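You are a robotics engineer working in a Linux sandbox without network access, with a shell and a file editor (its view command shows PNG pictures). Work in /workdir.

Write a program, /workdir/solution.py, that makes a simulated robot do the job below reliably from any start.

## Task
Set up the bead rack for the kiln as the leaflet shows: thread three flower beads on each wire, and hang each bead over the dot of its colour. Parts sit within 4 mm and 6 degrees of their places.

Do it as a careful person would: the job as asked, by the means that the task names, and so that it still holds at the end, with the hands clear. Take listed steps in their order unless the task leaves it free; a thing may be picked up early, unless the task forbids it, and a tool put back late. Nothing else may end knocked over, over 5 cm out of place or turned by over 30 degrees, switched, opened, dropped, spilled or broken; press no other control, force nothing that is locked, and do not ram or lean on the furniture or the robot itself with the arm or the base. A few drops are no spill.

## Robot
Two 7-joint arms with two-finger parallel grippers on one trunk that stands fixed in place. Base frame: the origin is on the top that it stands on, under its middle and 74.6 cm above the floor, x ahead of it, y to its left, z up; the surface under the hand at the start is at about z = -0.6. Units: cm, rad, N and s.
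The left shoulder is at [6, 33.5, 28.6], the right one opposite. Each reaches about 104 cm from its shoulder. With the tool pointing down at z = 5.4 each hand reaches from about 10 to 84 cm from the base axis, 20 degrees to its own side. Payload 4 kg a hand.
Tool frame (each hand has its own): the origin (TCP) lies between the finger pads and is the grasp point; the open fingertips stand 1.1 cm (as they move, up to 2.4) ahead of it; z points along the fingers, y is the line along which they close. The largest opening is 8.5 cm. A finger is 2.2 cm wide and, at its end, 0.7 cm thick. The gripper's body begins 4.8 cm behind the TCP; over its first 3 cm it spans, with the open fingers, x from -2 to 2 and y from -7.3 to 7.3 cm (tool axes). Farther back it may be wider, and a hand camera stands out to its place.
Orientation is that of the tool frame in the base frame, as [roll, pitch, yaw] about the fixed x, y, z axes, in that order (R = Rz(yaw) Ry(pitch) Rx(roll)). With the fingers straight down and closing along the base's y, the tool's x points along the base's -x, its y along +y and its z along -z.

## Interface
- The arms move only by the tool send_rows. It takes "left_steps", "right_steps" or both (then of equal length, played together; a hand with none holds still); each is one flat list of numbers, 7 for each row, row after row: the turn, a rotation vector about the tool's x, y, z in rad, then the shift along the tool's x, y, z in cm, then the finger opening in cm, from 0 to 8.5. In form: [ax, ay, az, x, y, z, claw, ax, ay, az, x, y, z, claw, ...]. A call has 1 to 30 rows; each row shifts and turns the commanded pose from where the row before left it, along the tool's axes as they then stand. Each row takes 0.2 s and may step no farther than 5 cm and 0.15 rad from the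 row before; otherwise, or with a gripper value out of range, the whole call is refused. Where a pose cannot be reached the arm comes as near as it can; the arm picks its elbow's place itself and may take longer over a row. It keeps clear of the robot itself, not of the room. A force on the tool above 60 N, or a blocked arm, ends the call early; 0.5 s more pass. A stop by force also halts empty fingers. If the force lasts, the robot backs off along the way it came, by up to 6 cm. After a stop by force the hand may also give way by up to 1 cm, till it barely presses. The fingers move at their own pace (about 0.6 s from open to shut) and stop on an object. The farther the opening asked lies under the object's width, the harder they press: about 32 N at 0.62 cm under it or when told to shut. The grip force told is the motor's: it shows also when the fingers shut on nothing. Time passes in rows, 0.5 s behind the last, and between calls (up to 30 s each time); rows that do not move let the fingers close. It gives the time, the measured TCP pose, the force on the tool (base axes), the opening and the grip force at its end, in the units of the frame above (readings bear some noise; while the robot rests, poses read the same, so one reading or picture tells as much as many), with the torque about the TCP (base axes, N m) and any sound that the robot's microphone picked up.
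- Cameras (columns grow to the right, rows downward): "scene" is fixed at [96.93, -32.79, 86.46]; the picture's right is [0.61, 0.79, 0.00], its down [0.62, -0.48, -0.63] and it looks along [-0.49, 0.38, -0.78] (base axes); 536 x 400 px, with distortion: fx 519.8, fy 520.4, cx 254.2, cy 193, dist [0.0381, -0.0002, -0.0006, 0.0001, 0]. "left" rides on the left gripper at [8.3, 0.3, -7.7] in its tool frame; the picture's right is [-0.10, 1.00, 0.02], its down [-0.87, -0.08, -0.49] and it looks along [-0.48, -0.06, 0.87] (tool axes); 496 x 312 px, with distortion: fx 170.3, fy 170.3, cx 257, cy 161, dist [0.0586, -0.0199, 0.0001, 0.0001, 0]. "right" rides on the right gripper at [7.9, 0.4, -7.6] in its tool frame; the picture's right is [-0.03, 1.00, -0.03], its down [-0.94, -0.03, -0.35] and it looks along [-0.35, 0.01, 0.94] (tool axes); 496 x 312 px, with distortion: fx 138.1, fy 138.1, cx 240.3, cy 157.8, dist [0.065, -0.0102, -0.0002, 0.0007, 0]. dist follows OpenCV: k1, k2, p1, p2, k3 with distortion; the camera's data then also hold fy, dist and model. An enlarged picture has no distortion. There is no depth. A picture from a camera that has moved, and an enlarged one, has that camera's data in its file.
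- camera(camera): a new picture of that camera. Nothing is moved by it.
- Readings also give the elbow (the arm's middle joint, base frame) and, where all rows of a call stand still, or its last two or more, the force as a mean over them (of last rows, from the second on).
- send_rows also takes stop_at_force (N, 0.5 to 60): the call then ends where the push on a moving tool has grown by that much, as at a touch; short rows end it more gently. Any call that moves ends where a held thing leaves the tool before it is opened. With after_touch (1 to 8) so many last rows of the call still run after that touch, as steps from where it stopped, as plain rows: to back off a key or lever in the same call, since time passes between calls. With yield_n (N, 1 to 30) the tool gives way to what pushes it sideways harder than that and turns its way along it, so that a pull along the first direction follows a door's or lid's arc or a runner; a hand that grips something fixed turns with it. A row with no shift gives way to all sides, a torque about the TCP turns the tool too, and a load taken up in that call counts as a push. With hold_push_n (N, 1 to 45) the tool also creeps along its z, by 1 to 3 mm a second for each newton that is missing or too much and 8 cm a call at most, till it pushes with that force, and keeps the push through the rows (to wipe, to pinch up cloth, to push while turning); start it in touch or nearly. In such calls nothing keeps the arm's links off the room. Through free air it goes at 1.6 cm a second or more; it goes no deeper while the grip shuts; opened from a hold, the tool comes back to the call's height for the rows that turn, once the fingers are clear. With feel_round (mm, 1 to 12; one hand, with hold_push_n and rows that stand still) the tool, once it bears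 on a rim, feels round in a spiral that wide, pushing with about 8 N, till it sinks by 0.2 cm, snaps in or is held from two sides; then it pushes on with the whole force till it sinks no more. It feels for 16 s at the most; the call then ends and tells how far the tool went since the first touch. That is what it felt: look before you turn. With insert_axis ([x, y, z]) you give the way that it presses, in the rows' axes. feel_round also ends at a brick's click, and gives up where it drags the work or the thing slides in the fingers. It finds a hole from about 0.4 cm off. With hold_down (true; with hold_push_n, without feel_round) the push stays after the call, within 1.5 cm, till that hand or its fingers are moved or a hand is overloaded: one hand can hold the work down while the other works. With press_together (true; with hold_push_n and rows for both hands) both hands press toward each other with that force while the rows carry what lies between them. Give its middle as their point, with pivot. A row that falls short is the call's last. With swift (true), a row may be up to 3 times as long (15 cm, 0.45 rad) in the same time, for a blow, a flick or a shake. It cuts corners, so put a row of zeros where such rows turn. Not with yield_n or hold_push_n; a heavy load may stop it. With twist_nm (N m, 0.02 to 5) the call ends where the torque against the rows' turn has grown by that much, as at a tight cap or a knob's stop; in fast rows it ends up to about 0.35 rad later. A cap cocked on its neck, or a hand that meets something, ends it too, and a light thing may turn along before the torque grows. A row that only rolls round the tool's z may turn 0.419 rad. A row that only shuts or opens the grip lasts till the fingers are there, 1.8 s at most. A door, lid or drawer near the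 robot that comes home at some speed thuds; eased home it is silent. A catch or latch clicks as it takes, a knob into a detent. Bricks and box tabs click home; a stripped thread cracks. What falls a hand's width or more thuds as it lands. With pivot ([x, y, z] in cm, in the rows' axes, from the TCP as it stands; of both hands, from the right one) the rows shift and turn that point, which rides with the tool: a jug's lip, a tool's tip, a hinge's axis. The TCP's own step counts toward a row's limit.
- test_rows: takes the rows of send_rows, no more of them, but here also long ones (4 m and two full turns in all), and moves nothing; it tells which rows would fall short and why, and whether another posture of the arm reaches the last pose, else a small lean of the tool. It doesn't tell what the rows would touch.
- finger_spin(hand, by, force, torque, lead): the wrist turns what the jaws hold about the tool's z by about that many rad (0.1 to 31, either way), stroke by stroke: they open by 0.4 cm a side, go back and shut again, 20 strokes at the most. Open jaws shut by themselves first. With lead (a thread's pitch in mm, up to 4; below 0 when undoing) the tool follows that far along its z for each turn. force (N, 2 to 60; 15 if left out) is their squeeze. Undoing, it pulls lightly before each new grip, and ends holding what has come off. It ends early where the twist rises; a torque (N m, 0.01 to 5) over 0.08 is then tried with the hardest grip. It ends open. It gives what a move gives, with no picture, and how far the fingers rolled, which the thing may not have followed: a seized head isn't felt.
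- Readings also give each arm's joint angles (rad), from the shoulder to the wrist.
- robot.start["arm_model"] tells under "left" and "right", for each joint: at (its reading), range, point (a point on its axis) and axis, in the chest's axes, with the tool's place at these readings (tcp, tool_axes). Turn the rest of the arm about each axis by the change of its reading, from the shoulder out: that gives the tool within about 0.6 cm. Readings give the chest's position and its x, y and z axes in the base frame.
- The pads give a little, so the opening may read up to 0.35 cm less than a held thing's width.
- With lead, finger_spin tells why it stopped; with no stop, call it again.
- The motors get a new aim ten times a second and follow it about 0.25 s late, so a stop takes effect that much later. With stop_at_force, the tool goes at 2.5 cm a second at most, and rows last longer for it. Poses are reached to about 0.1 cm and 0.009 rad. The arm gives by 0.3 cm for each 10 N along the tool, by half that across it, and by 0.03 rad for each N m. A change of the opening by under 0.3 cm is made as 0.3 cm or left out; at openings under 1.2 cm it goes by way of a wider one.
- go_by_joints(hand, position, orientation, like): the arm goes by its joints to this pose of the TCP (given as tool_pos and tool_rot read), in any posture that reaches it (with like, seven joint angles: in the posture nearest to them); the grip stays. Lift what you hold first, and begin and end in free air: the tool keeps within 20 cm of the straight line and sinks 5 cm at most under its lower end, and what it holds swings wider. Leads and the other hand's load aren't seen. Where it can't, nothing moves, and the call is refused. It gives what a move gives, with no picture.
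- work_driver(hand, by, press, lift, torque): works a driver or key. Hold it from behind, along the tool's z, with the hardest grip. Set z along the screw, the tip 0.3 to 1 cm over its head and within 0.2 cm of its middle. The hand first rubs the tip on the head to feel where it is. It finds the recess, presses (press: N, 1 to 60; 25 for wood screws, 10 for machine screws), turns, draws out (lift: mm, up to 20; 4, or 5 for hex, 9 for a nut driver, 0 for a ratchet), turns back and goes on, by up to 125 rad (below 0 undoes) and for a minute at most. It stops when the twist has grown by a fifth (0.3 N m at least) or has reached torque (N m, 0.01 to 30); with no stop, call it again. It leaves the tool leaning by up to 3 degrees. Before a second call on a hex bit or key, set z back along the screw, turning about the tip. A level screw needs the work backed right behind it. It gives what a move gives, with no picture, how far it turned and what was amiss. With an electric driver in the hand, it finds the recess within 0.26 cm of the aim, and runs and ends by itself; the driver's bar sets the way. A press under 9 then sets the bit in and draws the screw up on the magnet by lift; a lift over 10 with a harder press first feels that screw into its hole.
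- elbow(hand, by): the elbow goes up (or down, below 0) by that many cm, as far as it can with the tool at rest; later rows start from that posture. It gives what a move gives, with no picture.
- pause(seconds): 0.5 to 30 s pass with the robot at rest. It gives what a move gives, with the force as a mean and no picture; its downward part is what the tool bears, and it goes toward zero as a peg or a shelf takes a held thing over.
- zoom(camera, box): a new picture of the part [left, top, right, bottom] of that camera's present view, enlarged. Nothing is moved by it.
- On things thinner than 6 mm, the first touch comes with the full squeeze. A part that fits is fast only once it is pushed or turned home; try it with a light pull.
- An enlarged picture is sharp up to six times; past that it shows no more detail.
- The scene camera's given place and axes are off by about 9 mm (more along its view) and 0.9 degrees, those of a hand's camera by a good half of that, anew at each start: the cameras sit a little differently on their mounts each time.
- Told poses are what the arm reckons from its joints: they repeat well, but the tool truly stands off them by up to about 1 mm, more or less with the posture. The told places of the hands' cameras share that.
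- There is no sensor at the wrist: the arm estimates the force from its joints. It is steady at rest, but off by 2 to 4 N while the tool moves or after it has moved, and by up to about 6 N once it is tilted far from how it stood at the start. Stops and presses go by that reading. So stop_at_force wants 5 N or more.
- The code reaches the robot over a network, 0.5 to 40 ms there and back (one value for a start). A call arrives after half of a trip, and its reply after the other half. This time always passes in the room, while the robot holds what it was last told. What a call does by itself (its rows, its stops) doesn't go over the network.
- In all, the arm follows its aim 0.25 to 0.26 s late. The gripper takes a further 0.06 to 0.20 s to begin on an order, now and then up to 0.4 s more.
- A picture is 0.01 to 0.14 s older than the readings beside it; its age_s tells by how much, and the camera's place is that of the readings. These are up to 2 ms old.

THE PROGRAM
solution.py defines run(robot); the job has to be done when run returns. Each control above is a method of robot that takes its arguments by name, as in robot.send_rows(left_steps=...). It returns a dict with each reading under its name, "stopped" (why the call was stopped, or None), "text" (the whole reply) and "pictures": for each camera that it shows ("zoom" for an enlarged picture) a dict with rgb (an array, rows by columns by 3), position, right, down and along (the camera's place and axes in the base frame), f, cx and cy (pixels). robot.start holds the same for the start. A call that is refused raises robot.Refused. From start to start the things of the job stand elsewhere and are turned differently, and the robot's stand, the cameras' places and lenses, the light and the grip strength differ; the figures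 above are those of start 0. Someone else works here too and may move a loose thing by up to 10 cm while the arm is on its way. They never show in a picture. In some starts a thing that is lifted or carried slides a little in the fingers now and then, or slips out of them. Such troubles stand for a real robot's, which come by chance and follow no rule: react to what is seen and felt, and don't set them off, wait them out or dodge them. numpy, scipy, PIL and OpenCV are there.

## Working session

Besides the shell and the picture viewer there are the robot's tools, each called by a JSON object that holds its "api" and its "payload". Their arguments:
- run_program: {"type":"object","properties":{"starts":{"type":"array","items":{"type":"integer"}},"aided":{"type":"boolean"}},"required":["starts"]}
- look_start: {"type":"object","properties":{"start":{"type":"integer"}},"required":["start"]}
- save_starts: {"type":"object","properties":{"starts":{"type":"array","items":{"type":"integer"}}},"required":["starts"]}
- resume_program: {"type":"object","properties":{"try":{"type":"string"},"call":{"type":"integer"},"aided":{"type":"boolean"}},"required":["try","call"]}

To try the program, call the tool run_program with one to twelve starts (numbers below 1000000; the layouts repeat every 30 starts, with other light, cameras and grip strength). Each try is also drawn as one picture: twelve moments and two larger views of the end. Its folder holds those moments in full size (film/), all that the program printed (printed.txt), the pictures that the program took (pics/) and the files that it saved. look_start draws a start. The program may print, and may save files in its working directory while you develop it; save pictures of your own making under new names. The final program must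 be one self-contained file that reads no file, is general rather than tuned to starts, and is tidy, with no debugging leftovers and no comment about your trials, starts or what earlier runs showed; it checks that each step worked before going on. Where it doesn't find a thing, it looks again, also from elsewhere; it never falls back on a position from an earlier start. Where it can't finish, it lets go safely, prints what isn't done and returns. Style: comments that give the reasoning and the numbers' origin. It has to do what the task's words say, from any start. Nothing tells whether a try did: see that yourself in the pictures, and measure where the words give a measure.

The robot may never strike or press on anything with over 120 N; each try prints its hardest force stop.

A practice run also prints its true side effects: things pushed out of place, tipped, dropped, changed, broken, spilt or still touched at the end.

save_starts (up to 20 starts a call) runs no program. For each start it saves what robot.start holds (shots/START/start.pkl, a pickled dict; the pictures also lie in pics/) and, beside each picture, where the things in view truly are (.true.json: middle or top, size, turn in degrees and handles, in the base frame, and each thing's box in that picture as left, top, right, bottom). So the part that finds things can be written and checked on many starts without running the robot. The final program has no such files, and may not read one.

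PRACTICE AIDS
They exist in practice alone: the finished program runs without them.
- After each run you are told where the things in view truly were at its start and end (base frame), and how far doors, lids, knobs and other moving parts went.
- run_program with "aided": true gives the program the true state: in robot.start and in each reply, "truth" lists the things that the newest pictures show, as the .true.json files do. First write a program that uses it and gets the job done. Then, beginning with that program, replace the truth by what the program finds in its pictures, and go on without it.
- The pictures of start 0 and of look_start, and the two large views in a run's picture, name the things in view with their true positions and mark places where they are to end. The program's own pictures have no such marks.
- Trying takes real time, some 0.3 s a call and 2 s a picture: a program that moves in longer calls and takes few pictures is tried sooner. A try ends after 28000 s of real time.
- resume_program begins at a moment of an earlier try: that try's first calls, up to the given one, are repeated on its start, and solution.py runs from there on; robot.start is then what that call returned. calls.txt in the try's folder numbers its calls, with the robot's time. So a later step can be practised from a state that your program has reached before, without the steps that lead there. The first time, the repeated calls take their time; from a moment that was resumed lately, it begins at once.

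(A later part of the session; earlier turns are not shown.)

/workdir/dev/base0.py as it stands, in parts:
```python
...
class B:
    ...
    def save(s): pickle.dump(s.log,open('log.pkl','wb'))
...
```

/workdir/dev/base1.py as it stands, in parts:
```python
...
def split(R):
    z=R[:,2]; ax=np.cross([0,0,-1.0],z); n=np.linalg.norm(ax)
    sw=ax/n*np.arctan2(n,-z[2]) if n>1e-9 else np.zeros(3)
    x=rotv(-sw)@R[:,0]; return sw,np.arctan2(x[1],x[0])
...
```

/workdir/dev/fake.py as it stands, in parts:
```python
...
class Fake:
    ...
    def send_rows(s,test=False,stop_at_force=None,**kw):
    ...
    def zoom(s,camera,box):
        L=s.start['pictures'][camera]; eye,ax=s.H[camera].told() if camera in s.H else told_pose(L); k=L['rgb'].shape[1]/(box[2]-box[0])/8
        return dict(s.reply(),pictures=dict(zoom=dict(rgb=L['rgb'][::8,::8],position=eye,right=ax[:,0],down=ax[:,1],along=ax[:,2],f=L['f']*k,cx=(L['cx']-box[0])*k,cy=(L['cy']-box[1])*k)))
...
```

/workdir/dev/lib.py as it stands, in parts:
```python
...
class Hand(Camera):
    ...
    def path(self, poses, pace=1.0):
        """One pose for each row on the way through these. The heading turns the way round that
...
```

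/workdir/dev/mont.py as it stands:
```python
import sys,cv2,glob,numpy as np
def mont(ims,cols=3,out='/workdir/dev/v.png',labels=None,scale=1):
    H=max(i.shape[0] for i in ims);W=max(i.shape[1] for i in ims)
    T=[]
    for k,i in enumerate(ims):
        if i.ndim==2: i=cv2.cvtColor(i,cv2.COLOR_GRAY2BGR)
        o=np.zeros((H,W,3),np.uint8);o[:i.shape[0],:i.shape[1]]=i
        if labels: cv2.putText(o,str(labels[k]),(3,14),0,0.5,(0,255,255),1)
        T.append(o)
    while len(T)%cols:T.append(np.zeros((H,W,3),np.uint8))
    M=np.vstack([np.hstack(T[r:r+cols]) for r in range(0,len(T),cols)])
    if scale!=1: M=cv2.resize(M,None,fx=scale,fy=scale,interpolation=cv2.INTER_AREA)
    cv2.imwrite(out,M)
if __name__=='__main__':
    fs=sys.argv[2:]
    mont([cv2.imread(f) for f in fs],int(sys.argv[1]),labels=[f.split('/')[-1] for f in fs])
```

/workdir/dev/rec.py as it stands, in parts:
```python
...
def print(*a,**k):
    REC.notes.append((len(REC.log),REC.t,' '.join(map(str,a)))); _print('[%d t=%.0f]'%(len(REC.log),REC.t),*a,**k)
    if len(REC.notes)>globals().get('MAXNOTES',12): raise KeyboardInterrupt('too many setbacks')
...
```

{"api": "run_program", "payload": {"starts": [200,201,202,203,204,205,206,207,208,209,210,211]}}

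```text
start 200: the program ran to its end; ended at 671 s after 612 calls; force stops 0; side effects: none; picture: runs/025_start200/film.png
truly, at the start (base frame, cm): notched end plate middle [44.6, -17.1, 4.2], turned 88.0 degrees; notched end plate middle [42.7, -26.5, 4.2], turned -119.0 degrees; bead wire middle [41.7, 26.1, 2.7], turned -93.0 degrees; flower bead middle [59.3, 16.0, 1.6], turned -5.0 degrees; flower bead middle [61.7, -25.5, 1.6], turned 34.0 degrees; flower bead middle [58.9, -33.0, 1.6], turned -12.0 degrees; bead wire middle [45.7, 25.9, 2.7], turned -93.0 degrees; flower bead middle [59.6, -19.4, 1.6], turned 54.0 degrees; flower bead middle [67.3, 30.6, 1.6], turned -55.0 degrees; flower bead middle [65.0, 9.2, 1.6], turned -38.0 degrees; bead wire middle [49.6, 25.6, 2.7], turned -93.0 degrees; flower bead middle [36.3, -32.5, 1.6], turned 138.0 degrees; flower bead middle [53.9, 37.3, 1.6], turned -65.0 degrees; flower bead middle [60.7, -40.2, 1.6], turned 44.0 degrees; bead rack leaflet middle [20.2, 1.0, 13.0], turned 96.0 degrees; bead rack foot middle [48.0, -1.2, 2.2], turned 87.0 degrees
truly, at the end (base frame, cm): notched end plate middle [48.4, 6.6, 5.8], turned 87.0 degrees; notched end plate middle [47.4, -9.2, 5.8], turned -93.0 degrees; bead wire middle [53.0, -1.5, 8.1], turned -94.0 degrees; flower bead middle [48.1, 3.4, 7.9], turned -4.0 degrees; flower bead middle [47.5, -5.7, 7.9], turned 179.0 degrees; flower bead middle [47.8, -1.0, 7.9], turned 176.0 degrees; bead wire middle [47.8, -1.1, 8.1], turned -94.0 degrees; flower bead middle [42.9, -0.6, 7.9], turned -4.0 degrees; flower bead middle [52.7, -6.1, 7.9], turned -4.0 degrees; flower bead middle [42.6, -5.4, 7.9], turned -4.0 degrees; bead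 wire middle [42.9, -0.8, 8.1], turned -94.0 degrees; flower bead middle [43.2, 3.9, 7.9], turned 176.0 degrees; flower bead middle [53.0, -1.4, 7.9], turned 177.0 degrees; flower bead middle [53.2, 3.1, 7.9], turned 176.0 degrees; glaze jar middle [51.4, -61.1, 4.7], turned 34.0 degrees
The rack is set up.

start 201: the program ran to its end; ended at 852 s after 824 calls; force stops 0; side effects: none; picture: runs/025_start201/film.png
truly, at the start (base frame, cm): notched end plate middle [39.2, -16.1, 3.6], turned 94.0 degrees; notched end plate middle [41.1, -26.4, 3.6], turned -39.0 degrees; bead wire middle [33.7, 25.8, 2.2], turned 93.0 degrees; flower bead middle [32.6, -13.2, 1.1], turned 160.0 degrees; flower bead middle [51.8, 37.6, 1.1], turned 167.0 degrees; flower bead middle [39.0, -39.4, 1.1], turned -63.0 degrees; bead wire middle [37.6, 26.1, 2.2], turned -87.0 degrees; flower bead middle [48.6, 42.9, -0.1], turned 35.0 degrees; flower bead middle [59.1, -0.3, 1.1], turned -83.0 degrees; flower bead middle [33.7, -34.4, 1.1], turned -43.0 degrees; bead wire middle [41.5, 26.3, 2.2], turned -87.0 degrees; flower bead middle [60.4, -8.8, 1.1], turned -70.0 degrees; flower bead middle [56.5, -39.2, 1.1], turned -76.0 degrees; flower bead middle [45.8, -39.2, 1.1], turned 29.0 degrees; bead rack foot middle [42.9, -0.2, 1.7], turned 93.0 degrees; bead rack board middle [45.4, -0.1, 1.1], turned 93.0 degrees
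truly, at the end (base frame, cm): notched end plate middle [42.5, 7.7, 5.2], turned 93.0 degrees; notched end plate middle [43.4, -8.0, 5.2], turned -87.0 degrees; bead wire middle [47.8, 0.2, 7.5], turned 93.0 degrees; flower bead middle [38.3, -5.0, 7.3], turned -177.0 degrees; flower bead middle [43.2, -4.7, 7.3], turned -177.0 degrees; flower bead middle [48.0, -4.5, 7.3], turned -177.0 degrees; bead wire middle [42.9, -0.2, 7.5], turned -87.0 degrees; flower bead middle [47.6, 4.5, 7.3], turned -177.0 degrees; flower bead middle [37.8, 4.1, 7.3], turned 3.0 degrees; flower bead middle [47.8, 0.2, 7.3], turned -177.0 degrees; bead wire middle [38.0, -0.5, 7.5], turned -87.0 degrees; flower bead middle [42.9, -0.2, 7.3], turned -177.0 degrees; flower bead middle [42.7, 4.3, 7.3], turned -177.0 degrees; flower bead middle [38.1, -0.3, 7.3], turned 3.0 degrees; glaze jar middle [28.4, 57.7, 4.2], turned 90.0 degrees; brush pot middle [18.4, -48.5, 4.2], turned -32.0 degrees
The rack is set up.

start 202: the program ran to its end; ended at 678 s after 646 calls; force stops 0; side effects: none; picture: runs/025_start202/film.png
truly, at the start (base frame, cm): notched end plate middle [46.0, -16.3, 3.4], turned -112.0 degrees; notched end plate middle [43.5, -22.6, 3.4], turned -117.0 degrees; bead wire middle [39.1, 23.8, 2.0], turned -88.0 degrees; flower bead middle [37.8, -39.9, 0.9], turned 140.0 degrees; flower bead middle [35.2, 29.0, 0.9], turned -120.0 degrees; flower bead middle [36.5, -7.3, 0.9], turned -49.0 degrees; bead wire middle [42.9, 24.0, 2.0], turned -88.0 degrees; flower bead middle [64.1, -35.8, 0.9], turned 29.0 degrees; flower bead middle [49.8, -37.9, 0.9], turned -108.0 degrees; flower bead middle [65.3, 16.8, 0.4], turned -84.0 degrees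; bead wire middle [46.7, 24.1, 2.0], turned -88.0 degrees; flower bead middle [67.4, -24.6, -0.2], turned 47.0 degrees; flower bead middle [57.2, 32.8, 0.9], turned 131.0 degrees; flower bead middle [33.7, 13.7, -0.2], turned 30.0 degrees; bead rack foot middle [47.7, -1.4, 1.5], turned 92.0 degrees; bead rack board middle [50.1, -1.3, 0.9], turned 92.0 degrees
truly, at the end (base frame, cm): notched end plate middle [47.4, 6.1, 4.9], turned -87.0 degrees; notched end plate middle [48.0, -9.0, 4.9], turned -88.0 degrees; bead wire middle [52.5, -1.3, 7.1], turned -88.0 degrees; flower bead middle [43.3, -6.0, 6.9], turned 2.0 degrees; flower bead middle [52.3, 3.2, 6.9], turned -178.0 degrees; flower bead middle [42.9, 2.7, 6.9], turned 2.0 degrees; bead wire middle [47.8, -1.3, 7.1], turned -88.0 degrees; flower bead middle [43.1, -1.6, 6.9], turned 2.0 degrees; flower bead middle [52.7, -5.6, 6.9], turned -178.0 degrees; flower bead middle [47.7, 2.9, 6.9], turned -178.0 degrees; bead wire middle [43.1, -1.6, 7.1], turned -88.0 degrees; flower bead middle [47.8, -1.3, 6.9], turned 2.0 degrees; flower bead middle [52.5, -1.2, 6.9], turned -178.0 degrees; flower bead middle [48.0, -5.8, 6.9], turned 2.0 degrees; brush pot middle [56.0, -59.1, 4.2], turned 121.0 degrees
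Setback: a part slipped out of the left hand.
The rack is set up.

start 203: the program ran to its end; ended at 772 s after 689 calls; force stops 0; side effects: none; picture: runs/025_start203/film.png
truly, at the start (base frame, cm): notched end plate middle [48.5, -14.3, 3.8], turned -93.0 degrees; notched end plate middle [48.7, -23.7, 3.8], turned 50.0 degrees; bead wire middle [43.9, 26.6, 2.4], turned -89.0 degrees; flower bead middle [49.2, 38.1, 1.3], turned 135.0 degrees; flower bead middle [54.8, 16.1, 1.3], turned 128.0 degrees; flower bead middle [65.4, -5.9, 1.3], turned -124.0 degrees; bead wire middle [47.7, 26.6, 2.4], turned -89.0 degrees; flower bead middle [48.3, -38.7, 1.3], turned 3.0 degrees; flower bead middle [48.6, 26.6, 1.3], turned 98.0 degrees; flower bead middle [67.5, -34.7, 1.3], turned -63.0 degrees; bead wire middle [51.5, 26.7, 2.4], turned -89.0 degrees; flower bead middle [65.6, -23.5, 1.3], turned -114.0 degrees; flower bead middle [50.8, -41.6, 0.8], turned -5.0 degrees; flower bead middle [39.0, 7.5, 0.9], turned 90.0 degrees; bead rack leaflet middle [23.3, 3.0, 12.8], turned 100.0 degrees; brush pot middle [62.4, -55.4, 4.5], turned -56.0 degrees
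truly, at the end (base frame, cm): notched end plate middle [51.8, 8.5, 5.3], turned -89.0 degrees; notched end plate middle [52.0, -6.8, 5.3], turned 91.0 degrees; bead wire middle [56.6, 0.8, 7.5], turned -89.0 degrees; flower bead middle [51.8, 5.3, 7.3], turned -179.0 degrees; flower bead middle [56.5, 5.4, 7.3], turned -179.0 degrees; flower bead middle [47.1, 5.1, 7.3], turned -179.0 degrees; bead wire middle [47.2, 0.7, 7.5], turned -89.0 degrees; flower bead middle [47.1, 0.7, 7.3], turned 1.0 degrees; flower bead middle [56.7, -3.6, 7.3], turned 1.0 degrees; flower bead middle [47.2, -3.7, 7.3], turned 1.0 degrees; bead wire middle [51.9, 0.8, 7.5], turned -89.0 degrees; flower bead middle [51.8, 0.9, 7.3], turned -179.0 degrees; flower bead middle [56.7, 0.9, 7.3], turned -179.0 degrees; flower bead middle [52.0, -3.7, 7.3], turned 1.0 degrees; brush pot middle [62.4, -55.4, 4.5], turned -56.0 degrees
The rack is set up.

start 204: the program ran to its end; ended at 629 s after 610 calls; force stops 0; side effects: none; picture: runs/025_start204/film.png
truly, at the start (base frame, cm): notched end plate middle [40.4, -13.4, 4.5], turned -99.0 degrees; notched end plate middle [40.4, -21.8, 4.5], turned -130.0 degrees; bead wire middle [37.8, 29.1, 3.0], turned -94.0 degrees; flower bead middle [55.9, -13.0, 1.9], turned -162.0 degrees; flower bead middle [41.1, 27.0, 1.9], turned -84.0 degrees; flower bead middle [45.5, -31.6, 1.9], turned -102.0 degrees; bead wire middle [41.8, 28.6, 3.0], turned -94.0 degrees; flower bead middle [36.4, -38.1, 1.9], turned 103.0 degrees; flower bead middle [54.3, -28.2, 1.9], turned -88.0 degrees; flower bead middle [47.5, 41.7, 1.9], turned -103.0 degrees; bead wire middle [45.7, 28.5, 3.0], turned -94.0 degrees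; flower bead middle [59.8, 12.2, 1.9], turned -151.0 degrees; flower bead middle [51.0, -31.9, 1.9], turned 76.0 degrees; flower bead middle [58.2, 20.8, 1.9], turned 106.0 degrees; bead rack foot middle [43.9, 1.5, 2.5], turned 86.0 degrees; bead rack board middle [46.4, 1.3, 1.9], turned 86.0 degrees
truly, at the end (base frame, cm): notched end plate middle [44.5, 9.4, 6.1], turned -94.0 degrees; notched end plate middle [43.4, -6.4, 6.1], turned -94.0 degrees; bead wire middle [49.0, 1.1, 8.4], turned -94.0 degrees; flower bead middle [38.8, -2.7, 8.1], turned 176.0 degrees; flower bead middle [49.3, 5.7, 8.1], turned 177.0 degrees; flower bead middle [43.9, 1.6, 8.1], turned 176.0 degrees; bead wire middle [39.1, 1.7, 8.4], turned -94.0 degrees; flower bead middle [39.1, 1.9, 8.1], turned -4.0 degrees; flower bead middle [39.4, 6.4, 8.1], turned 176.0 degrees; flower bead middle [49.1, 1.1, 8.1], turned 177.0 degrees; bead wire middle [43.9, 1.5, 8.4], turned -94.0 degrees; flower bead middle [48.7, -3.5, 8.1], turned -4.0 degrees; flower bead middle [44.2, 6.0, 8.1], turned -4.0 degrees; flower bead middle [43.7, -3.1, 8.1], turned 176.0 degrees; glaze jar middle [31.0, 56.7, 5.0], turned -85.0 degrees; glaze jar middle [29.9, -55.8, 5.0], turned 135.0 degrees
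The rack is set up.

start 205: the program ran to its end; ended at 681 s after 627 calls; force stops 0; side effects: none; picture: runs/025_start205/film.png
truly, at the start (base frame, cm): notched end plate middle [43.8, -16.7, 3.6], turned 75.0 degrees; notched end plate middle [44.6, -26.6, 3.6], turned 107.0 degrees; bead wire middle [35.2, 25.0, 2.1], turned -85.0 degrees; flower bead middle [58.6, -28.4, 1.0], turned 26.0 degrees; flower bead middle [60.1, 6.8, 1.0], turned 43.0 degrees; flower bead middle [61.8, -7.4, 1.0], turned -32.0 degrees; bead wire middle [39.1, 25.3, 2.1], turned -85.0 degrees; flower bead middle [52.0, 23.2, 1.0], turned -102.0 degrees; flower bead middle [43.5, -36.0, 1.0], turned -104.0 degrees; flower bead middle [46.2, 31.9, 1.0], turned -142.0 degrees; bead wire middle [43.1, 25.6, 2.1], turned -85.0 degrees; flower bead middle [39.2, -42.6, 1.0], turned -34.0 degrees; flower bead middle [54.6, -35.0, 1.0], turned -163.0 degrees; flower bead middle [62.0, 14.1, 0.6], turned -173.0 degrees; glaze jar middle [60.4, -55.3, 4.1], turned 155.0 degrees; bead rack leaflet middle [15.3, 6.5, 12.4], turned 95.0 degrees
truly, at the end (base frame, cm): notched end plate middle [44.6, 6.8, 5.1], turned 95.0 degrees; notched end plate middle [45.9, -9.0, 5.1], turned 95.0 degrees; bead wire middle [50.1, -0.5, 7.4], turned -85.0 degrees; flower bead middle [40.6, -6.0, 7.2], turned 5.0 degrees; flower bead middle [40.3, -1.2, 7.2], turned -175.0 degrees; flower bead middle [39.9, 3.2, 7.2], turned 5.0 degrees; bead wire middle [45.3, -1.0, 7.4], turned -85.0 degrees; flower bead middle [49.7, 3.9, 7.2], turned -175.0 degrees; flower bead middle [45.2, -1.0, 7.2], turned -175.0 degrees; flower bead middle [50.1, -0.4, 7.2], turned -175.0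 degrees; bead wire middle [40.3, -1.4, 7.4], turned -85.0 degrees; flower bead middle [50.5, -5.1, 7.2], turned 5.0 degrees; flower bead middle [44.9, 3.6, 7.2], turned -175.0 degrees; flower bead middle [45.6, -5.5, 7.2], turned -176.0 degrees; grog cup middle [34.4, 57.4, 3.6], turned 99.0 degrees; glaze jar middle [60.4, -55.3, 4.1], turned 155.0 degrees
Setback: a bead is not where it was.
The rack is set up.

start 206: the program ran to its end; ended at 720 s after 734 calls; force stops 0; side effects: none; picture: runs/025_start206/film.png
truly, at the start (base frame, cm): notched end plate middle [46.5, -13.1, 3.5], turned -117.0 degrees; notched end plate middle [42.1, -21.5, 3.5], turned 35.0 degrees; bead wire middle [43.2, 29.5, 2.0], turned -93.0 degrees; flower bead middle [60.3, -38.7, 0.9], turned -120.0 degrees; flower bead middle [45.3, -34.4, 0.9], turned 115.0 degrees; flower bead middle [66.0, 14.0, 0.9], turned 156.0 degrees; bead wire middle [47.2, 29.5, 2.0], turned -93.0 degrees; flower bead middle [59.0, 33.5, 0.9], turned 117.0 degrees; flower bead middle [50.7, 42.6, 0.9], turned 82.0 degrees; flower bead middle [38.9, -30.1, 0.9], turned 110.0 degrees; bead wire middle [51.1, 29.3, 2.0], turned -93.0 degrees; flower bead middle [63.6, 7.0, 0.9], turned 23.0 degrees; flower bead middle [33.2, -23.1, -0.3], turned -138.0 degrees; flower bead middle [56.6, -19.7, 0.9], turned -26.0 degrees; bead rack foot middle [49.5, 2.8, 1.5], turned 87.0 degrees; bead rack board middle [51.9, 2.6, 0.9], turned 87.0 degrees
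truly, at the end (base frame, cm): notched end plate middle [50.0, 10.6, 5.1], turned -94.0 degrees; notched end plate middle [49.1, -5.1, 5.1], turned 86.0 degrees; bead wire middle [54.4, 2.5, 7.3], turned -93.0 degrees; flower bead middle [54.4, 2.6, 7.1], turned 177.0 degrees; flower bead middle [49.4, -1.8, 7.1], turned -16.0 degrees; flower bead middle [49.6, 2.7, 7.1], turned 177.0 degrees; bead wire middle [49.6, 2.6, 7.3], turned -93.0 degrees; flower bead middle [54.7, 7.0, 7.1], turned -3.0 degrees; flower bead middle [54.1, -2.1, 7.1], turned 177.0 degrees; flower bead middle [49.9, 7.2, 7.1], turned 176.0 degrees; bead wire middle [44.7, 3.0, 7.3], turned -93.0 degrees; flower bead middle [44.9, 7.6, 7.1], turned -3.0 degrees; flower bead middle [44.4, -1.6, 7.1], turned 177.0 degrees; flower bead middle [44.7, 3.0, 7.1], turned -3.0 degrees; brush pot middle [42.0, 58.5, 4.1], turned -136.0 degrees; glaze jar middle [59.7, -53.3, 4.0], turned 4.0 degrees
Setback: a bead is not where it was.
The rack is set up.

start 207: the program ran to its end; ended at 661 s after 601 calls; force stops 0; side effects: none; picture: runs/025_start207/film.png
truly, at the start (base frame, cm): notched end plate middle [41.6, -12.3, 3.8], turned -53.0 degrees; notched end plate middle [40.6, -18.6, 3.8], turned 139.0 degrees; bead wire middle [34.3, 28.2, 2.4], turned -85.0 degrees; flower bead middle [64.4, -18.4, 0.2], turned 38.0 degrees; flower bead middle [59.9, -26.8, 1.3], turned -147.0 degrees; flower bead middle [55.6, 2.3, 1.3], turned -42.0 degrees; bead wire middle [38.1, 28.6, 2.4], turned -85.0 degrees; flower bead middle [55.1, 48.0, 0.2], turned 163.0 degrees; flower bead middle [61.9, -33.3, 1.3], turned -48.0 degrees; flower bead middle [56.0, -5.8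, 1.3], turned 114.0 degrees; bead wire middle [41.8, 28.9, 2.4], turned -85.0 degrees; flower bead middle [51.1, -38.9, 0.2], turned -88.0 degrees; flower bead middle [38.4, 40.4, 1.3], turned -166.0 degrees; flower bead middle [30.6, 11.2, 0.8], turned 64.0 degrees; bead rack foot middle [44.1, 3.8, 1.9], turned 95.0 degrees; bead rack board middle [46.4, 4.0, 1.4], turned 95.0 degrees
truly, at the end (base frame, cm): notched end plate middle [43.4, 11.2, 5.3], turned -85.0 degrees; notched end plate middle [44.8, -3.7, 5.3], turned 96.0 degrees; bead wire middle [48.7, 4.3, 7.4], turned -85.0 degrees; flower bead middle [43.6, 8.1, 7.2], turned 5.0 degrees; flower bead middle [39.4, 3.4, 7.2], turned -174.0 degrees; flower bead middle [39.0, 7.7, 7.2], turned -174.0 degrees; bead wire middle [44.0, 3.8, 7.4], turned -84.0 degrees; flower bead middle [48.3, 8.5, 7.2], turned -175.0 degrees; flower bead middle [44.0, 3.8, 7.2], turned 6.0 degrees; flower bead middle [39.8, -1.0, 7.2], turned -174.0 degrees; bead wire middle [39.4, 3.4, 7.4], turned -84.0 degrees; flower bead middle [49.1, -0.1, 7.2], turned -175.0 degrees; flower bead middle [48.8, 4.2, 7.2], turned -175.0 degrees; flower bead middle [44.4, -0.6, 7.2], turned 6.0 degrees; grog cup middle [27.1, 54.6, 4.1], turned 70.0 degrees
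The rack is set up.

start 208: the program ran to its end; ended at 1682 s after 1756 calls; force stops 0; side effects: none; picture: runs/025_start208/film.png
truly, at the start (base frame, cm): notched end plate middle [43.4, -15.6, 4.1], turned 72.0 degrees; notched end plate middle [45.0, -25.0, 4.1], turned -108.0 degrees; bead wire middle [43.2, 26.7, 2.6], turned -93.0 degrees; flower bead middle [32.9, -36.7, 0.4], turned 79.0 degrees; flower bead middle [55.9, 31.2, 1.6], turned -116.0 degrees; flower bead middle [65.6, 0.1, 1.6], turned -172.0 degrees; bead wire middle [47.0, 26.5, 2.6], turned -93.0 degrees; flower bead middle [65.6, 23.4, 1.6], turned -32.0 degrees; flower bead middle [48.0, -30.4, 1.6], turned 2.0 degrees; flower bead middle [63.7, -29.5, 1.6], turned 114.0 degrees; bead wire middle [50.8, 26.3, 2.6], turned -93.0 degrees; flower bead middle [48.9, 29.9, 1.6], turned 64.0 degrees; flower bead middle [34.5, -31.7, 0.4], turned 88.0 degrees; flower bead middle [46.6, 15.7, 1.6], turned -42.0 degrees; bead rack foot middle [49.6, 0.6, 2.2], turned 87.0 degrees; bead rack board middle [52.0, 0.5, 1.6], turned 87.0 degrees
truly, at the end (base frame, cm): notched end plate middle [49.8, 10.4, 5.6], turned 78.0 degrees; notched end plate middle [46.7, -4.5, 5.6], turned -102.0 degrees; bead wire middle [54.5, 24.2, 2.0], turned -3.0 degrees; flower bead middle [62.3, 10.0, 1.6], turned -112.0 degrees; flower bead middle [55.9, 31.1, 1.6], turned -116.0 degrees; flower bead middle [54.4, 24.1, 2.2], turned -92.0 degrees; bead wire middle [49.6, 5.0, 6.0], turned -91.0 degrees; flower bead middle [55.8, 24.1, 2.2], turned 87.0 degrees; flower bead middle [62.7, 12.6, 2.2], turned -4.0 degrees; flower bead middle [53.1, 24.2, 2.2], turned -93.0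 degrees; bead wire middle [48.3, 2.8, 8.1], turned -102.0 degrees; flower bead middle [48.9, 29.9, 1.6], turned 64.0 degrees; flower bead middle [65.0, 31.4, 1.6], turned 37.0 degrees; flower bead middle [62.4, 16.2, 1.6], turned -147.0 degrees; glaze jar middle [40.7, 58.7, 4.7], turned 103.0 degrees; grog cup middle [57.3, 59.6, 4.3], turned 135.0 degrees
Setback: a wire does not hang with its beads.
Setback: the fingers met something beside a wire.
Setback: a wire cannot be gripped where it seems to lie.
Setback: the fingers met something beside a wire.
Setback: a wire does not hang with its beads.
Setback: the fingers did not close on a wire.
Setback: the foot has been moved.
Setback: the fingers did not close on a wire.
Setback: the left hand finds no way to where it is needed.
Setback: the left hand finds no way to where it is needed.
Not done: the middle wire, the far wire, the last check of the near wire, the last check of the middle wire

start 209: the program ran to its end; ended at 655 s after 620 calls; force stops 0; side effects: none; picture: runs/025_start209/film.png
truly, at the start (base frame, cm): notched end plate middle [45.3, -11.2, 3.3], turned -70.0 degrees; notched end plate middle [45.6, -20.2, 3.3], turned -54.0 degrees; bead wire middle [40.3, 29.4, 1.9], turned -90.0 degrees; flower bead middle [45.7, 28.6, 0.8], turned 157.0 degrees; flower bead middle [55.5, 44.5, 0.4], turned 154.0 degrees; flower bead middle [62.6, -18.2, 0.8], turned -167.0 degrees; bead wire middle [44.1, 29.5, 1.9], turned -90.0 degrees; flower bead middle [47.8, -29.6, 0.8], turned 63.0 degrees; flower bead middle [37.8, -33.7, 0.8], turned -26.0 degrees; flower bead middle [64.3, -3.4, 0.8], turned 49.0 degrees; bead wire middle [47.8, 29.5, 1.9], turned -90.0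 degrees; flower bead middle [59.4, -36.2, 0.4], turned 119.0 degrees; flower bead middle [59.8, -14.1, 0.8], turned -175.0 degrees; flower bead middle [52.7, -32.3, 0.8], turned 82.0 degrees; bead rack leaflet middle [19.1, -1.7, 12.3], turned 83.0 degrees; bead rack foot middle [47.9, 4.1, 1.4], turned 90.0 degrees
truly, at the end (base frame, cm): notched end plate middle [47.9, 11.6, 4.8], turned -90.0 degrees; notched end plate middle [48.0, -3.4, 4.8], turned -90.0 degrees; bead wire middle [52.7, 4.1, 7.0], turned -90.0 degrees; flower bead middle [52.7, 4.2, 6.8], turned 0.0 degrees; flower bead middle [52.7, 8.4, 6.8], turned 0.0 degrees; flower bead middle [43.3, 8.3, 6.8], turned -180.0 degrees; bead wire middle [43.3, 4.0, 7.0], turned -90.0 degrees; flower bead middle [43.2, 4.1, 6.8], turned 0.0 degrees; flower bead middle [48.0, 4.2, 6.8], turned 1.0 degrees; flower bead middle [43.3, -0.2, 6.8], turned 0.0 degrees; bead wire middle [48.0, 4.1, 7.0], turned -89.0 degrees; flower bead middle [52.7, -0.3, 6.8], turned 0.0 degrees; flower bead middle [48.0, 8.5, 6.8], turned -180.0 degrees; flower bead middle [48.1, -0.3, 6.8], turned 0.0 degrees; glaze jar middle [47.3, -49.9, 4.0], turned -130.0 degrees; glaze jar middle [23.0, 41.1, 4.0], turned 141.0 degrees
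Setback: a bead is not where it was.
The rack is set up.

start 210: the program ran to its end; ended at 677 s after 649 calls; force stops 0; side effects: none; picture: runs/025_start210/film.png
truly, at the start (base frame, cm): notched end plate middle [45.5, -9.1, 3.5], turned -100.0 degrees; notched end plate middle [46.0, -13.0, 3.5], turned 82.0 degrees; bead wire middle [39.3, 32.9, 2.1], turned -88.0 degrees; flower bead middle [48.8, -19.4, 1.1], turned 166.0 degrees; flower bead middle [35.4, 32.9, 1.1], turned 95.0 degrees; flower bead middle [36.5, 28.8, 1.1], turned -71.0 degrees; bead wire middle [43.0, 33.0, 2.1], turned -88.0 degrees; flower bead middle [57.7, 50.5, 0.0], turned -157.0 degrees; flower bead middle [50.6, -33.5, 0.0], turned 95.0 degrees; flower bead middle [35.7, 17.3, 1.1], turned -165.0 degrees; bead wire middle [46.7, 33.2, 2.1], turned -88.0 degrees; flower bead middle [58.0, -16.7, 1.1], turned -149.0 degrees; flower bead middle [35.3, -34.2, 0.0], turned 39.0 degrees; flower bead middle [62.8, 5.4, 1.1], turned 177.0 degrees; bead rack foot middle [47.5, 8.2, 1.7], turned 92.0 degrees; bead rack board middle [49.8, 8.3, 1.1], turned 92.0 degrees
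truly, at the end (base frame, cm): notched end plate middle [47.4, 15.6, 5.0], turned -88.0 degrees; notched end plate middle [47.9, 0.8, 5.0], turned 92.0 degrees; bead wire middle [52.3, 8.4, 7.1], turned -88.0 degrees; flower bead middle [43.1, 3.7, 6.9], turned -178.0 degrees; flower bead middle [47.8, 4.0, 6.9], turned 2.0 degrees; flower bead middle [52.4, 4.2, 6.9], turned -178.0 degrees; bead wire middle [47.7, 8.2, 7.1], turned -88.0 degrees; flower bead middle [52.2, 12.6, 6.9], turned -178.0 degrees; flower bead middle [47.6, 8.2, 6.9], turned 2.0 degrees; flower bead middle [52.2, 8.4, 6.9], turned -178.0 degrees; bead wire middle [43.0, 8.2, 7.1], turned -88.0 degrees; flower bead middle [42.8, 12.4, 6.9], turned -178.0 degrees; flower bead middle [47.6, 12.4, 6.9], turned 2.0 degrees; flower bead middle [43.0, 8.1, 6.9], turned -178.0 degrees; brush pot middle [20.7, -48.1, 4.4], turned 8.0 degrees; glaze jar middle [25.1, 59.4, 4.3], turned 88.0 degrees
The rack is set up.

start 211: the program ran to its end; ended at 681 s after 624 calls; force stops 0; side effects: none; picture: runs/025_start211/film.png
truly, at the start (base frame, cm): notched end plate middle [43.7, -10.5, 3.3], turned -109.0 degrees; notched end plate middle [44.2, -17.4, 3.3], turned -90.0 degrees; bead wire middle [42.6, 32.7, 1.9], turned -92.0 degrees; flower bead middle [60.6, -28.4, 0.9], turned -142.0 degrees; flower bead middle [58.4, 44.0, 0.9], turned -85.0 degrees; flower bead middle [64.6, -5.7, 0.9], turned 153.0 degrees; bead wire middle [46.3, 32.5, 1.9], turned -92.0 degrees; flower bead middle [46.9, 45.7, 0.9], turned 6.0 degrees; flower bead middle [37.1, -21.2, 0.9], turned -19.0 degrees; flower bead middle [67.2, 13.3, -0.2], turned 70.0 degrees; bead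 wire middle [50.1, 32.4, 1.9], turned -92.0 degrees; flower bead middle [45.3, -35.9, -0.2], turned -76.0 degrees; flower bead middle [51.1, -27.3, 0.9], turned -3.0 degrees; flower bead middle [38.8, 30.3, 0.9], turned -101.0 degrees; bead rack foot middle [49.0, 7.0, 1.4], turned 88.0 degrees; bead rack leaflet middle [22.6, 2.7, 12.4], turned 89.0 degrees
truly, at the end (base frame, cm): notched end plate middle [49.3, 14.5, 4.8], turned -92.0 degrees; notched end plate middle [48.7, -0.4, 4.8], turned -92.0 degrees; bead wire middle [53.8, 6.9, 7.0], turned 88.0 degrees; flower bead middle [49.3, 11.3, 6.8], turned 178.0 degrees; flower bead middle [48.8, 2.7, 6.8], turned 177.0 degrees; flower bead middle [44.4, 11.7, 6.8], turned -3.0 degrees; bead wire middle [49.0, 7.1, 7.0], turned 87.0 degrees; flower bead middle [54.0, 11.2, 6.8], turned -2.0 degrees; flower bead middle [49.0, 7.0, 6.8], turned -3.0 degrees; flower bead middle [53.8, 6.9, 6.8], turned -2.0 degrees; bead wire middle [44.2, 7.2, 7.0], turned 88.0 degrees; flower bead middle [53.6, 2.5, 6.8], turned 178.0 degrees; flower bead middle [44.1, 2.9, 6.8], turned -2.0 degrees; flower bead middle [44.3, 7.3, 6.8], turned 178.0 degrees; grog cup middle [59.9, 55.9, 3.6], turned -62.0 degrees
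The rack is set up.
```

```bash
cd /workdir; ls runs/025_start208 runs/025_start208/film; ls runs/025_start208/pics | wc -l; cat runs/025_start208/printed.txt; head -5 runs/025_start208/calls.txt | cut -c1-300; ls runs/025_start206/pics | tail -12
```

```text
runs/025_start208:
calls.txt
film
film.png
pics
printed.txt
solution.py

runs/025_start208/film:
00_0s.png
01_49s.png
02_98s.png
03_158s.png
04_249s.png
05_384s.png
06_618s.png
07_762s.png
08_941s.png
09_1164s.png
10_1432s.png
11_1682s.png
920
Setback: a wire does not hang with its beads.
Setback: the fingers met something beside a wire.
Setback: a wire cannot be gripped where it seems to lie.
Setback: the fingers met something beside a wire.
Setback: a wire does not hang with its beads.
Setback: the fingers did not close on a wire.
Setback: the foot has been moved.
Setback: the fingers did not close on a wire.
Setback: the left hand finds no way to where it is needed.
Setback: the left hand finds no way to where it is needed.
Not done: the middle wire, the far wire, the last check of the near wire, the last check of the middle wire
1 0.0 s zoom
2 0.1 s zoom
3 0.1 s test_rows
4 5.5 s send_rows
5 5.5 s test_rows
728_zoom.json
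728_zoom.png
731_zoom.json
731_zoom.png
745_zoom.json
745_zoom.png
758_zoom.json
758_zoom.png
771_zoom.json
771_zoom.png
783_zoom.json
783_zoom.png
```

View /workdir/runs/025_start208/film.png

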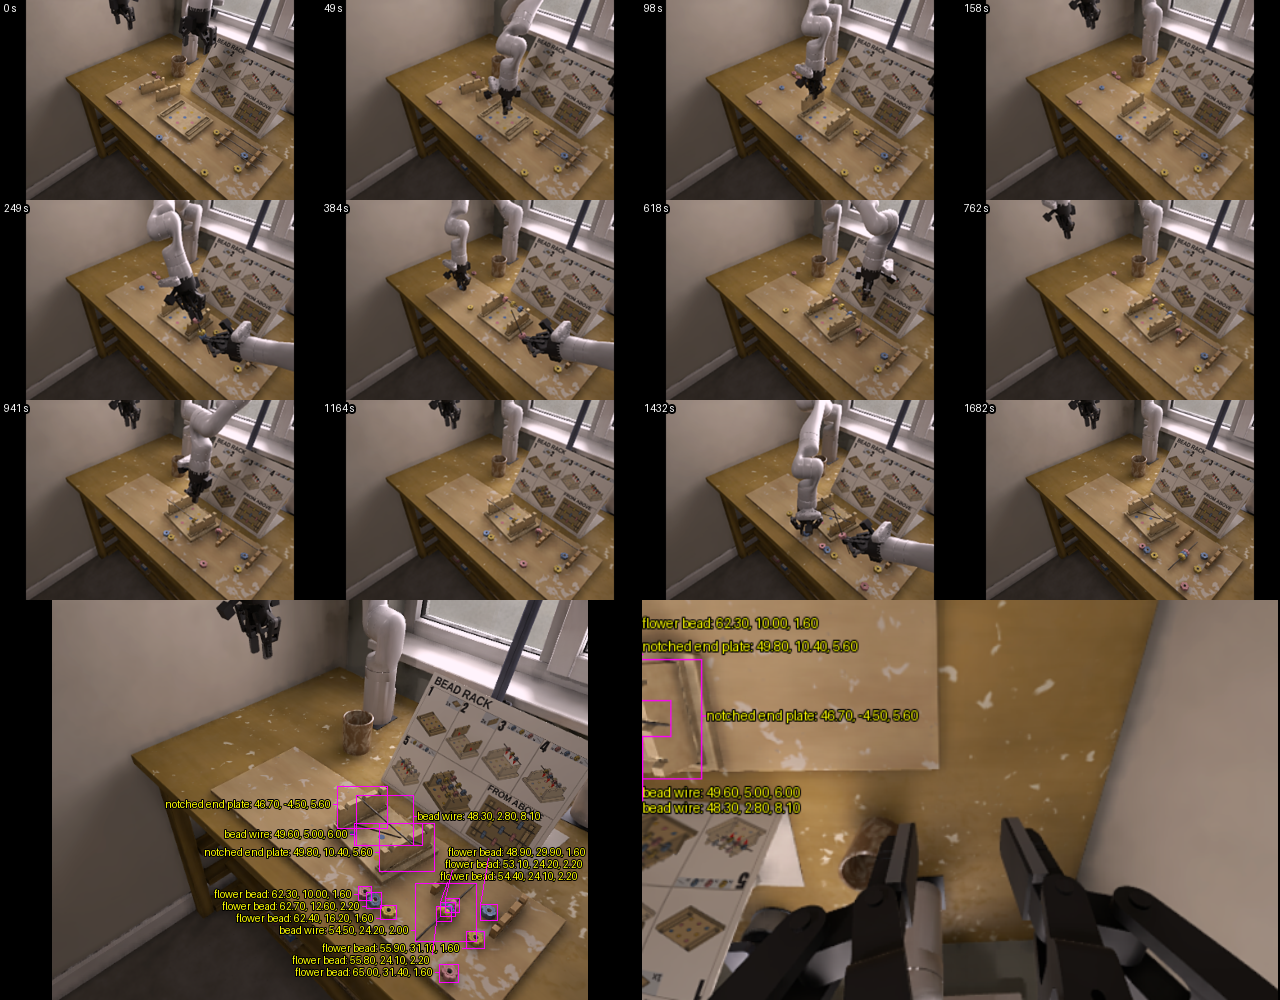

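```bash
cd /workdir && cat > dev/uv.py <<'E'
# uv.py RUN t0 t1 [cols] : montage of an unaided run's pictures between two robot times
import sys,glob,re,os
from PIL import Image,ImageDraw
run='/workdir/runs/'+sys.argv[1]
calls=[l.split() for l in open(run+'/calls.txt')]
z=[(int(c[0]),float(c[1])) for c in calls if c[3] in('zoom','camera')]
fs=sorted(glob.glob(run+'/pics/*zoom.png'),key=lambda f:int(os.path.basename(f).split('_')[0]))
assert len(fs)==len(z),(len(fs),len(z))
t0,t1=map(float,sys.argv[2:4]); cols=int(sys.argv[4]) if len(sys.argv)>4 else 3
sel=[(c,t,f) for (c,t),f in zip(z,fs) if t0<=t<=t1]
w=1488//cols; h=w*312//496
M=Image.new('RGB',(w*cols,h*((len(sel)+cols-1)//cols)))
for i,(c,t,f) in enumerate(sel):
    im=Image.open(f).convert('RGB').resize((w,h)); ImageDraw.Draw(im).text((3,3),'%d %.0fs'%(c,t),fill=(255,255,0)); M.paste(im,(i%cols*w,i//cols*h))
M.save('/workdir/dev/v.png'); print([(c,os.path.basename(f)[:-9]) for c,t,f in sel])
E
python3 dev/uv.py 025_start208 400 470 4
```

```text
[(386, '427'), (392, '433'), (398, '439'), (405, '447'), (408, '450'), (411, '453'), (413, '455'), (414, '456'), (415, '457'), (416, '458'), (419, '461'), (422, '464'), (425, '467'), (428, '470'), (431, '474'), (434, '477'), (435, '478'), (436, '479'), (437, '480'), (438, '481'), (443, '486'), (446, '489'), (449, '492')]
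```

View /workdir/dev/v.png

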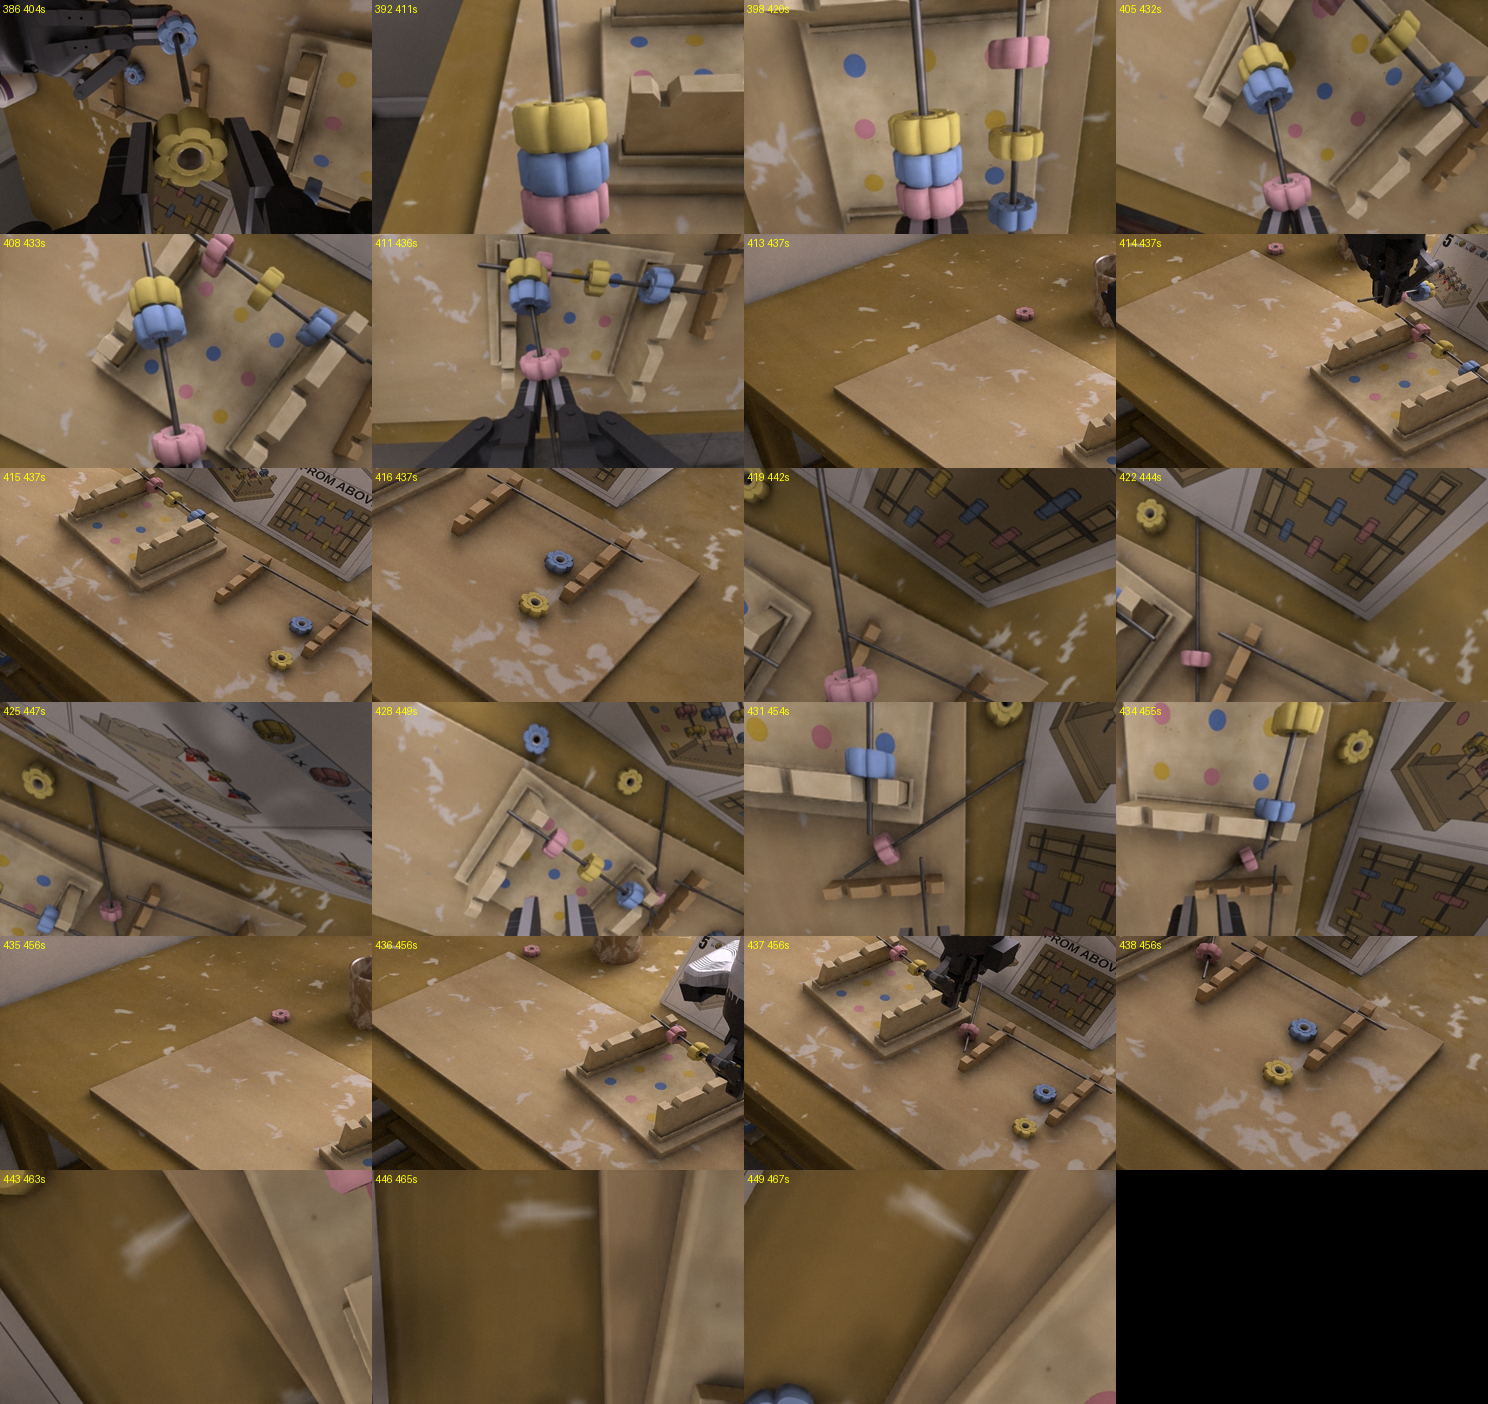

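```bash
cd /workdir; sed -n 393,424p runs/025_start208/calls.txt | tr '\n' ';'; python3 dev/mont.py 2 runs/025_start208/pics/{439,447,453,470}_zoom.png; cat runs/025_start208/pics/453_zoom.json | head -c 600
```

```text
393 411.4 s test_rows;394 414.9 s send_rows;395 417.0 s go_by_joints;396 417.1 s test_rows;397 420.0 s send_rows;398 420.0 s zoom;399 420.7 s send_rows;400 422.3 s send_rows;401 427.9 s send_rows;402 428.6 s send_rows;403 428.6 s test_rows;404 431.7 s send_rows;405 431.7 s zoom;406 431.8 s test_rows;407 433.4 s send_rows;408 433.4 s zoom;409 433.5 s test_rows;410 435.9 s send_rows;411 435.9 s zoom;412 437.0 s send_rows;413 437.0 s zoom;414 437.0 s zoom;415 437.0 s zoom;416 437.0 s zoom;417 440.0 s test_rows;418 441.9 s send_rows;419 441.9 s zoom;420 442.0 s test_rows;421 444.0 s send_rows;422 444.0 s zoom;423 444.1 s test_rows;424 446.5 s send_rows;{"position": [41.78, 0.51, 22.64], "right": [0.1195, 0.9927, -0.0137], "down": [0.9029, -0.1029, 0.4172], "along": [0.4128, -0.0623, -0.9087], "f": 225.7, "cx": 231.4, "cy": 149.1, "age_s": 0.05}
```

View /workdir/dev/v.png

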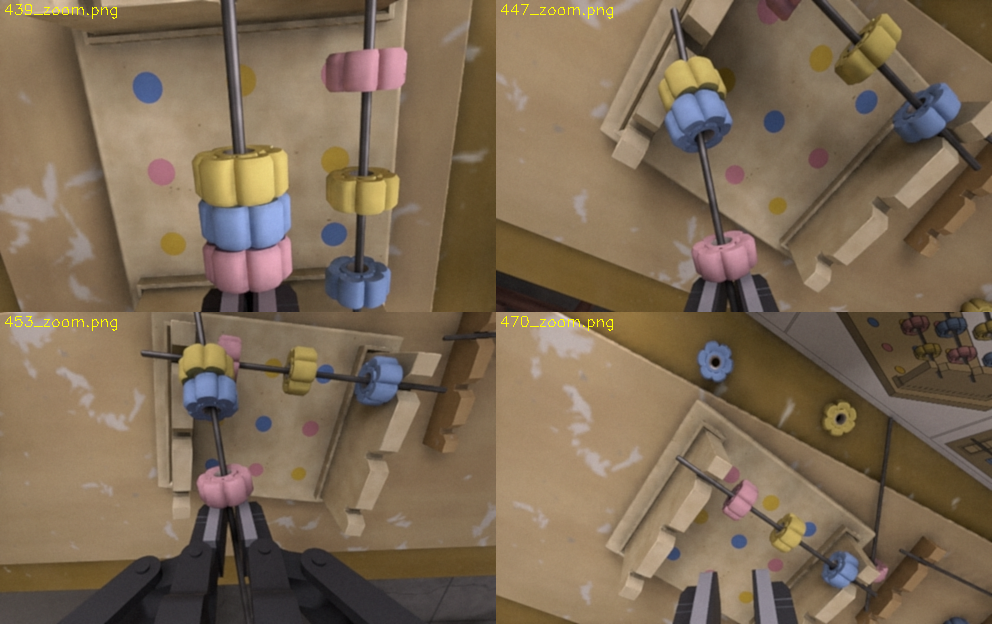

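```bash
cd /workdir; cat > solution.py <<'E'
def run(robot):
    print(robot.start['text'][:1500])
    r=robot.camera(camera='left')
    r=robot.send_rows(left_steps=[0,0,0,0,0,0,1.4])
    print(r['time'],r['left_opening'],r['left_grasp_force'],r['stopped'],r['text'][:200])
    r=robot.send_rows(left_steps=[0,0,0,0,0,0,2.0])
    print(r['time'],r['left_opening'],r['left_grasp_force'],r['stopped'],r['text'][:200])
    r=robot.camera(camera='left')
E
for s in 200 204 208; do python3 - <<E
c=[l.split() for l in open('/workdir/runs/025_start$s/calls.txt')]
t=[float(x[1]) for x in c]
print($s,[(i+1,round(t[i]-t[i-1],1)) for i in range(1,min(len(c),620)) if c[i][3]=='send_rows' and c[i-1][3]=='send_rows' and t[i]-t[i-1]>3.5])
E
done
```

```text
200 [(51, 4.2), (232, 3.6), (246, 3.7), (260, 3.7), (376, 3.7), (390, 3.6)]
204 [(50, 4.0), (233, 3.6), (346, 3.6), (510, 3.6), (524, 4.3)]
208 [(50, 4.3), (401, 5.6)]
```

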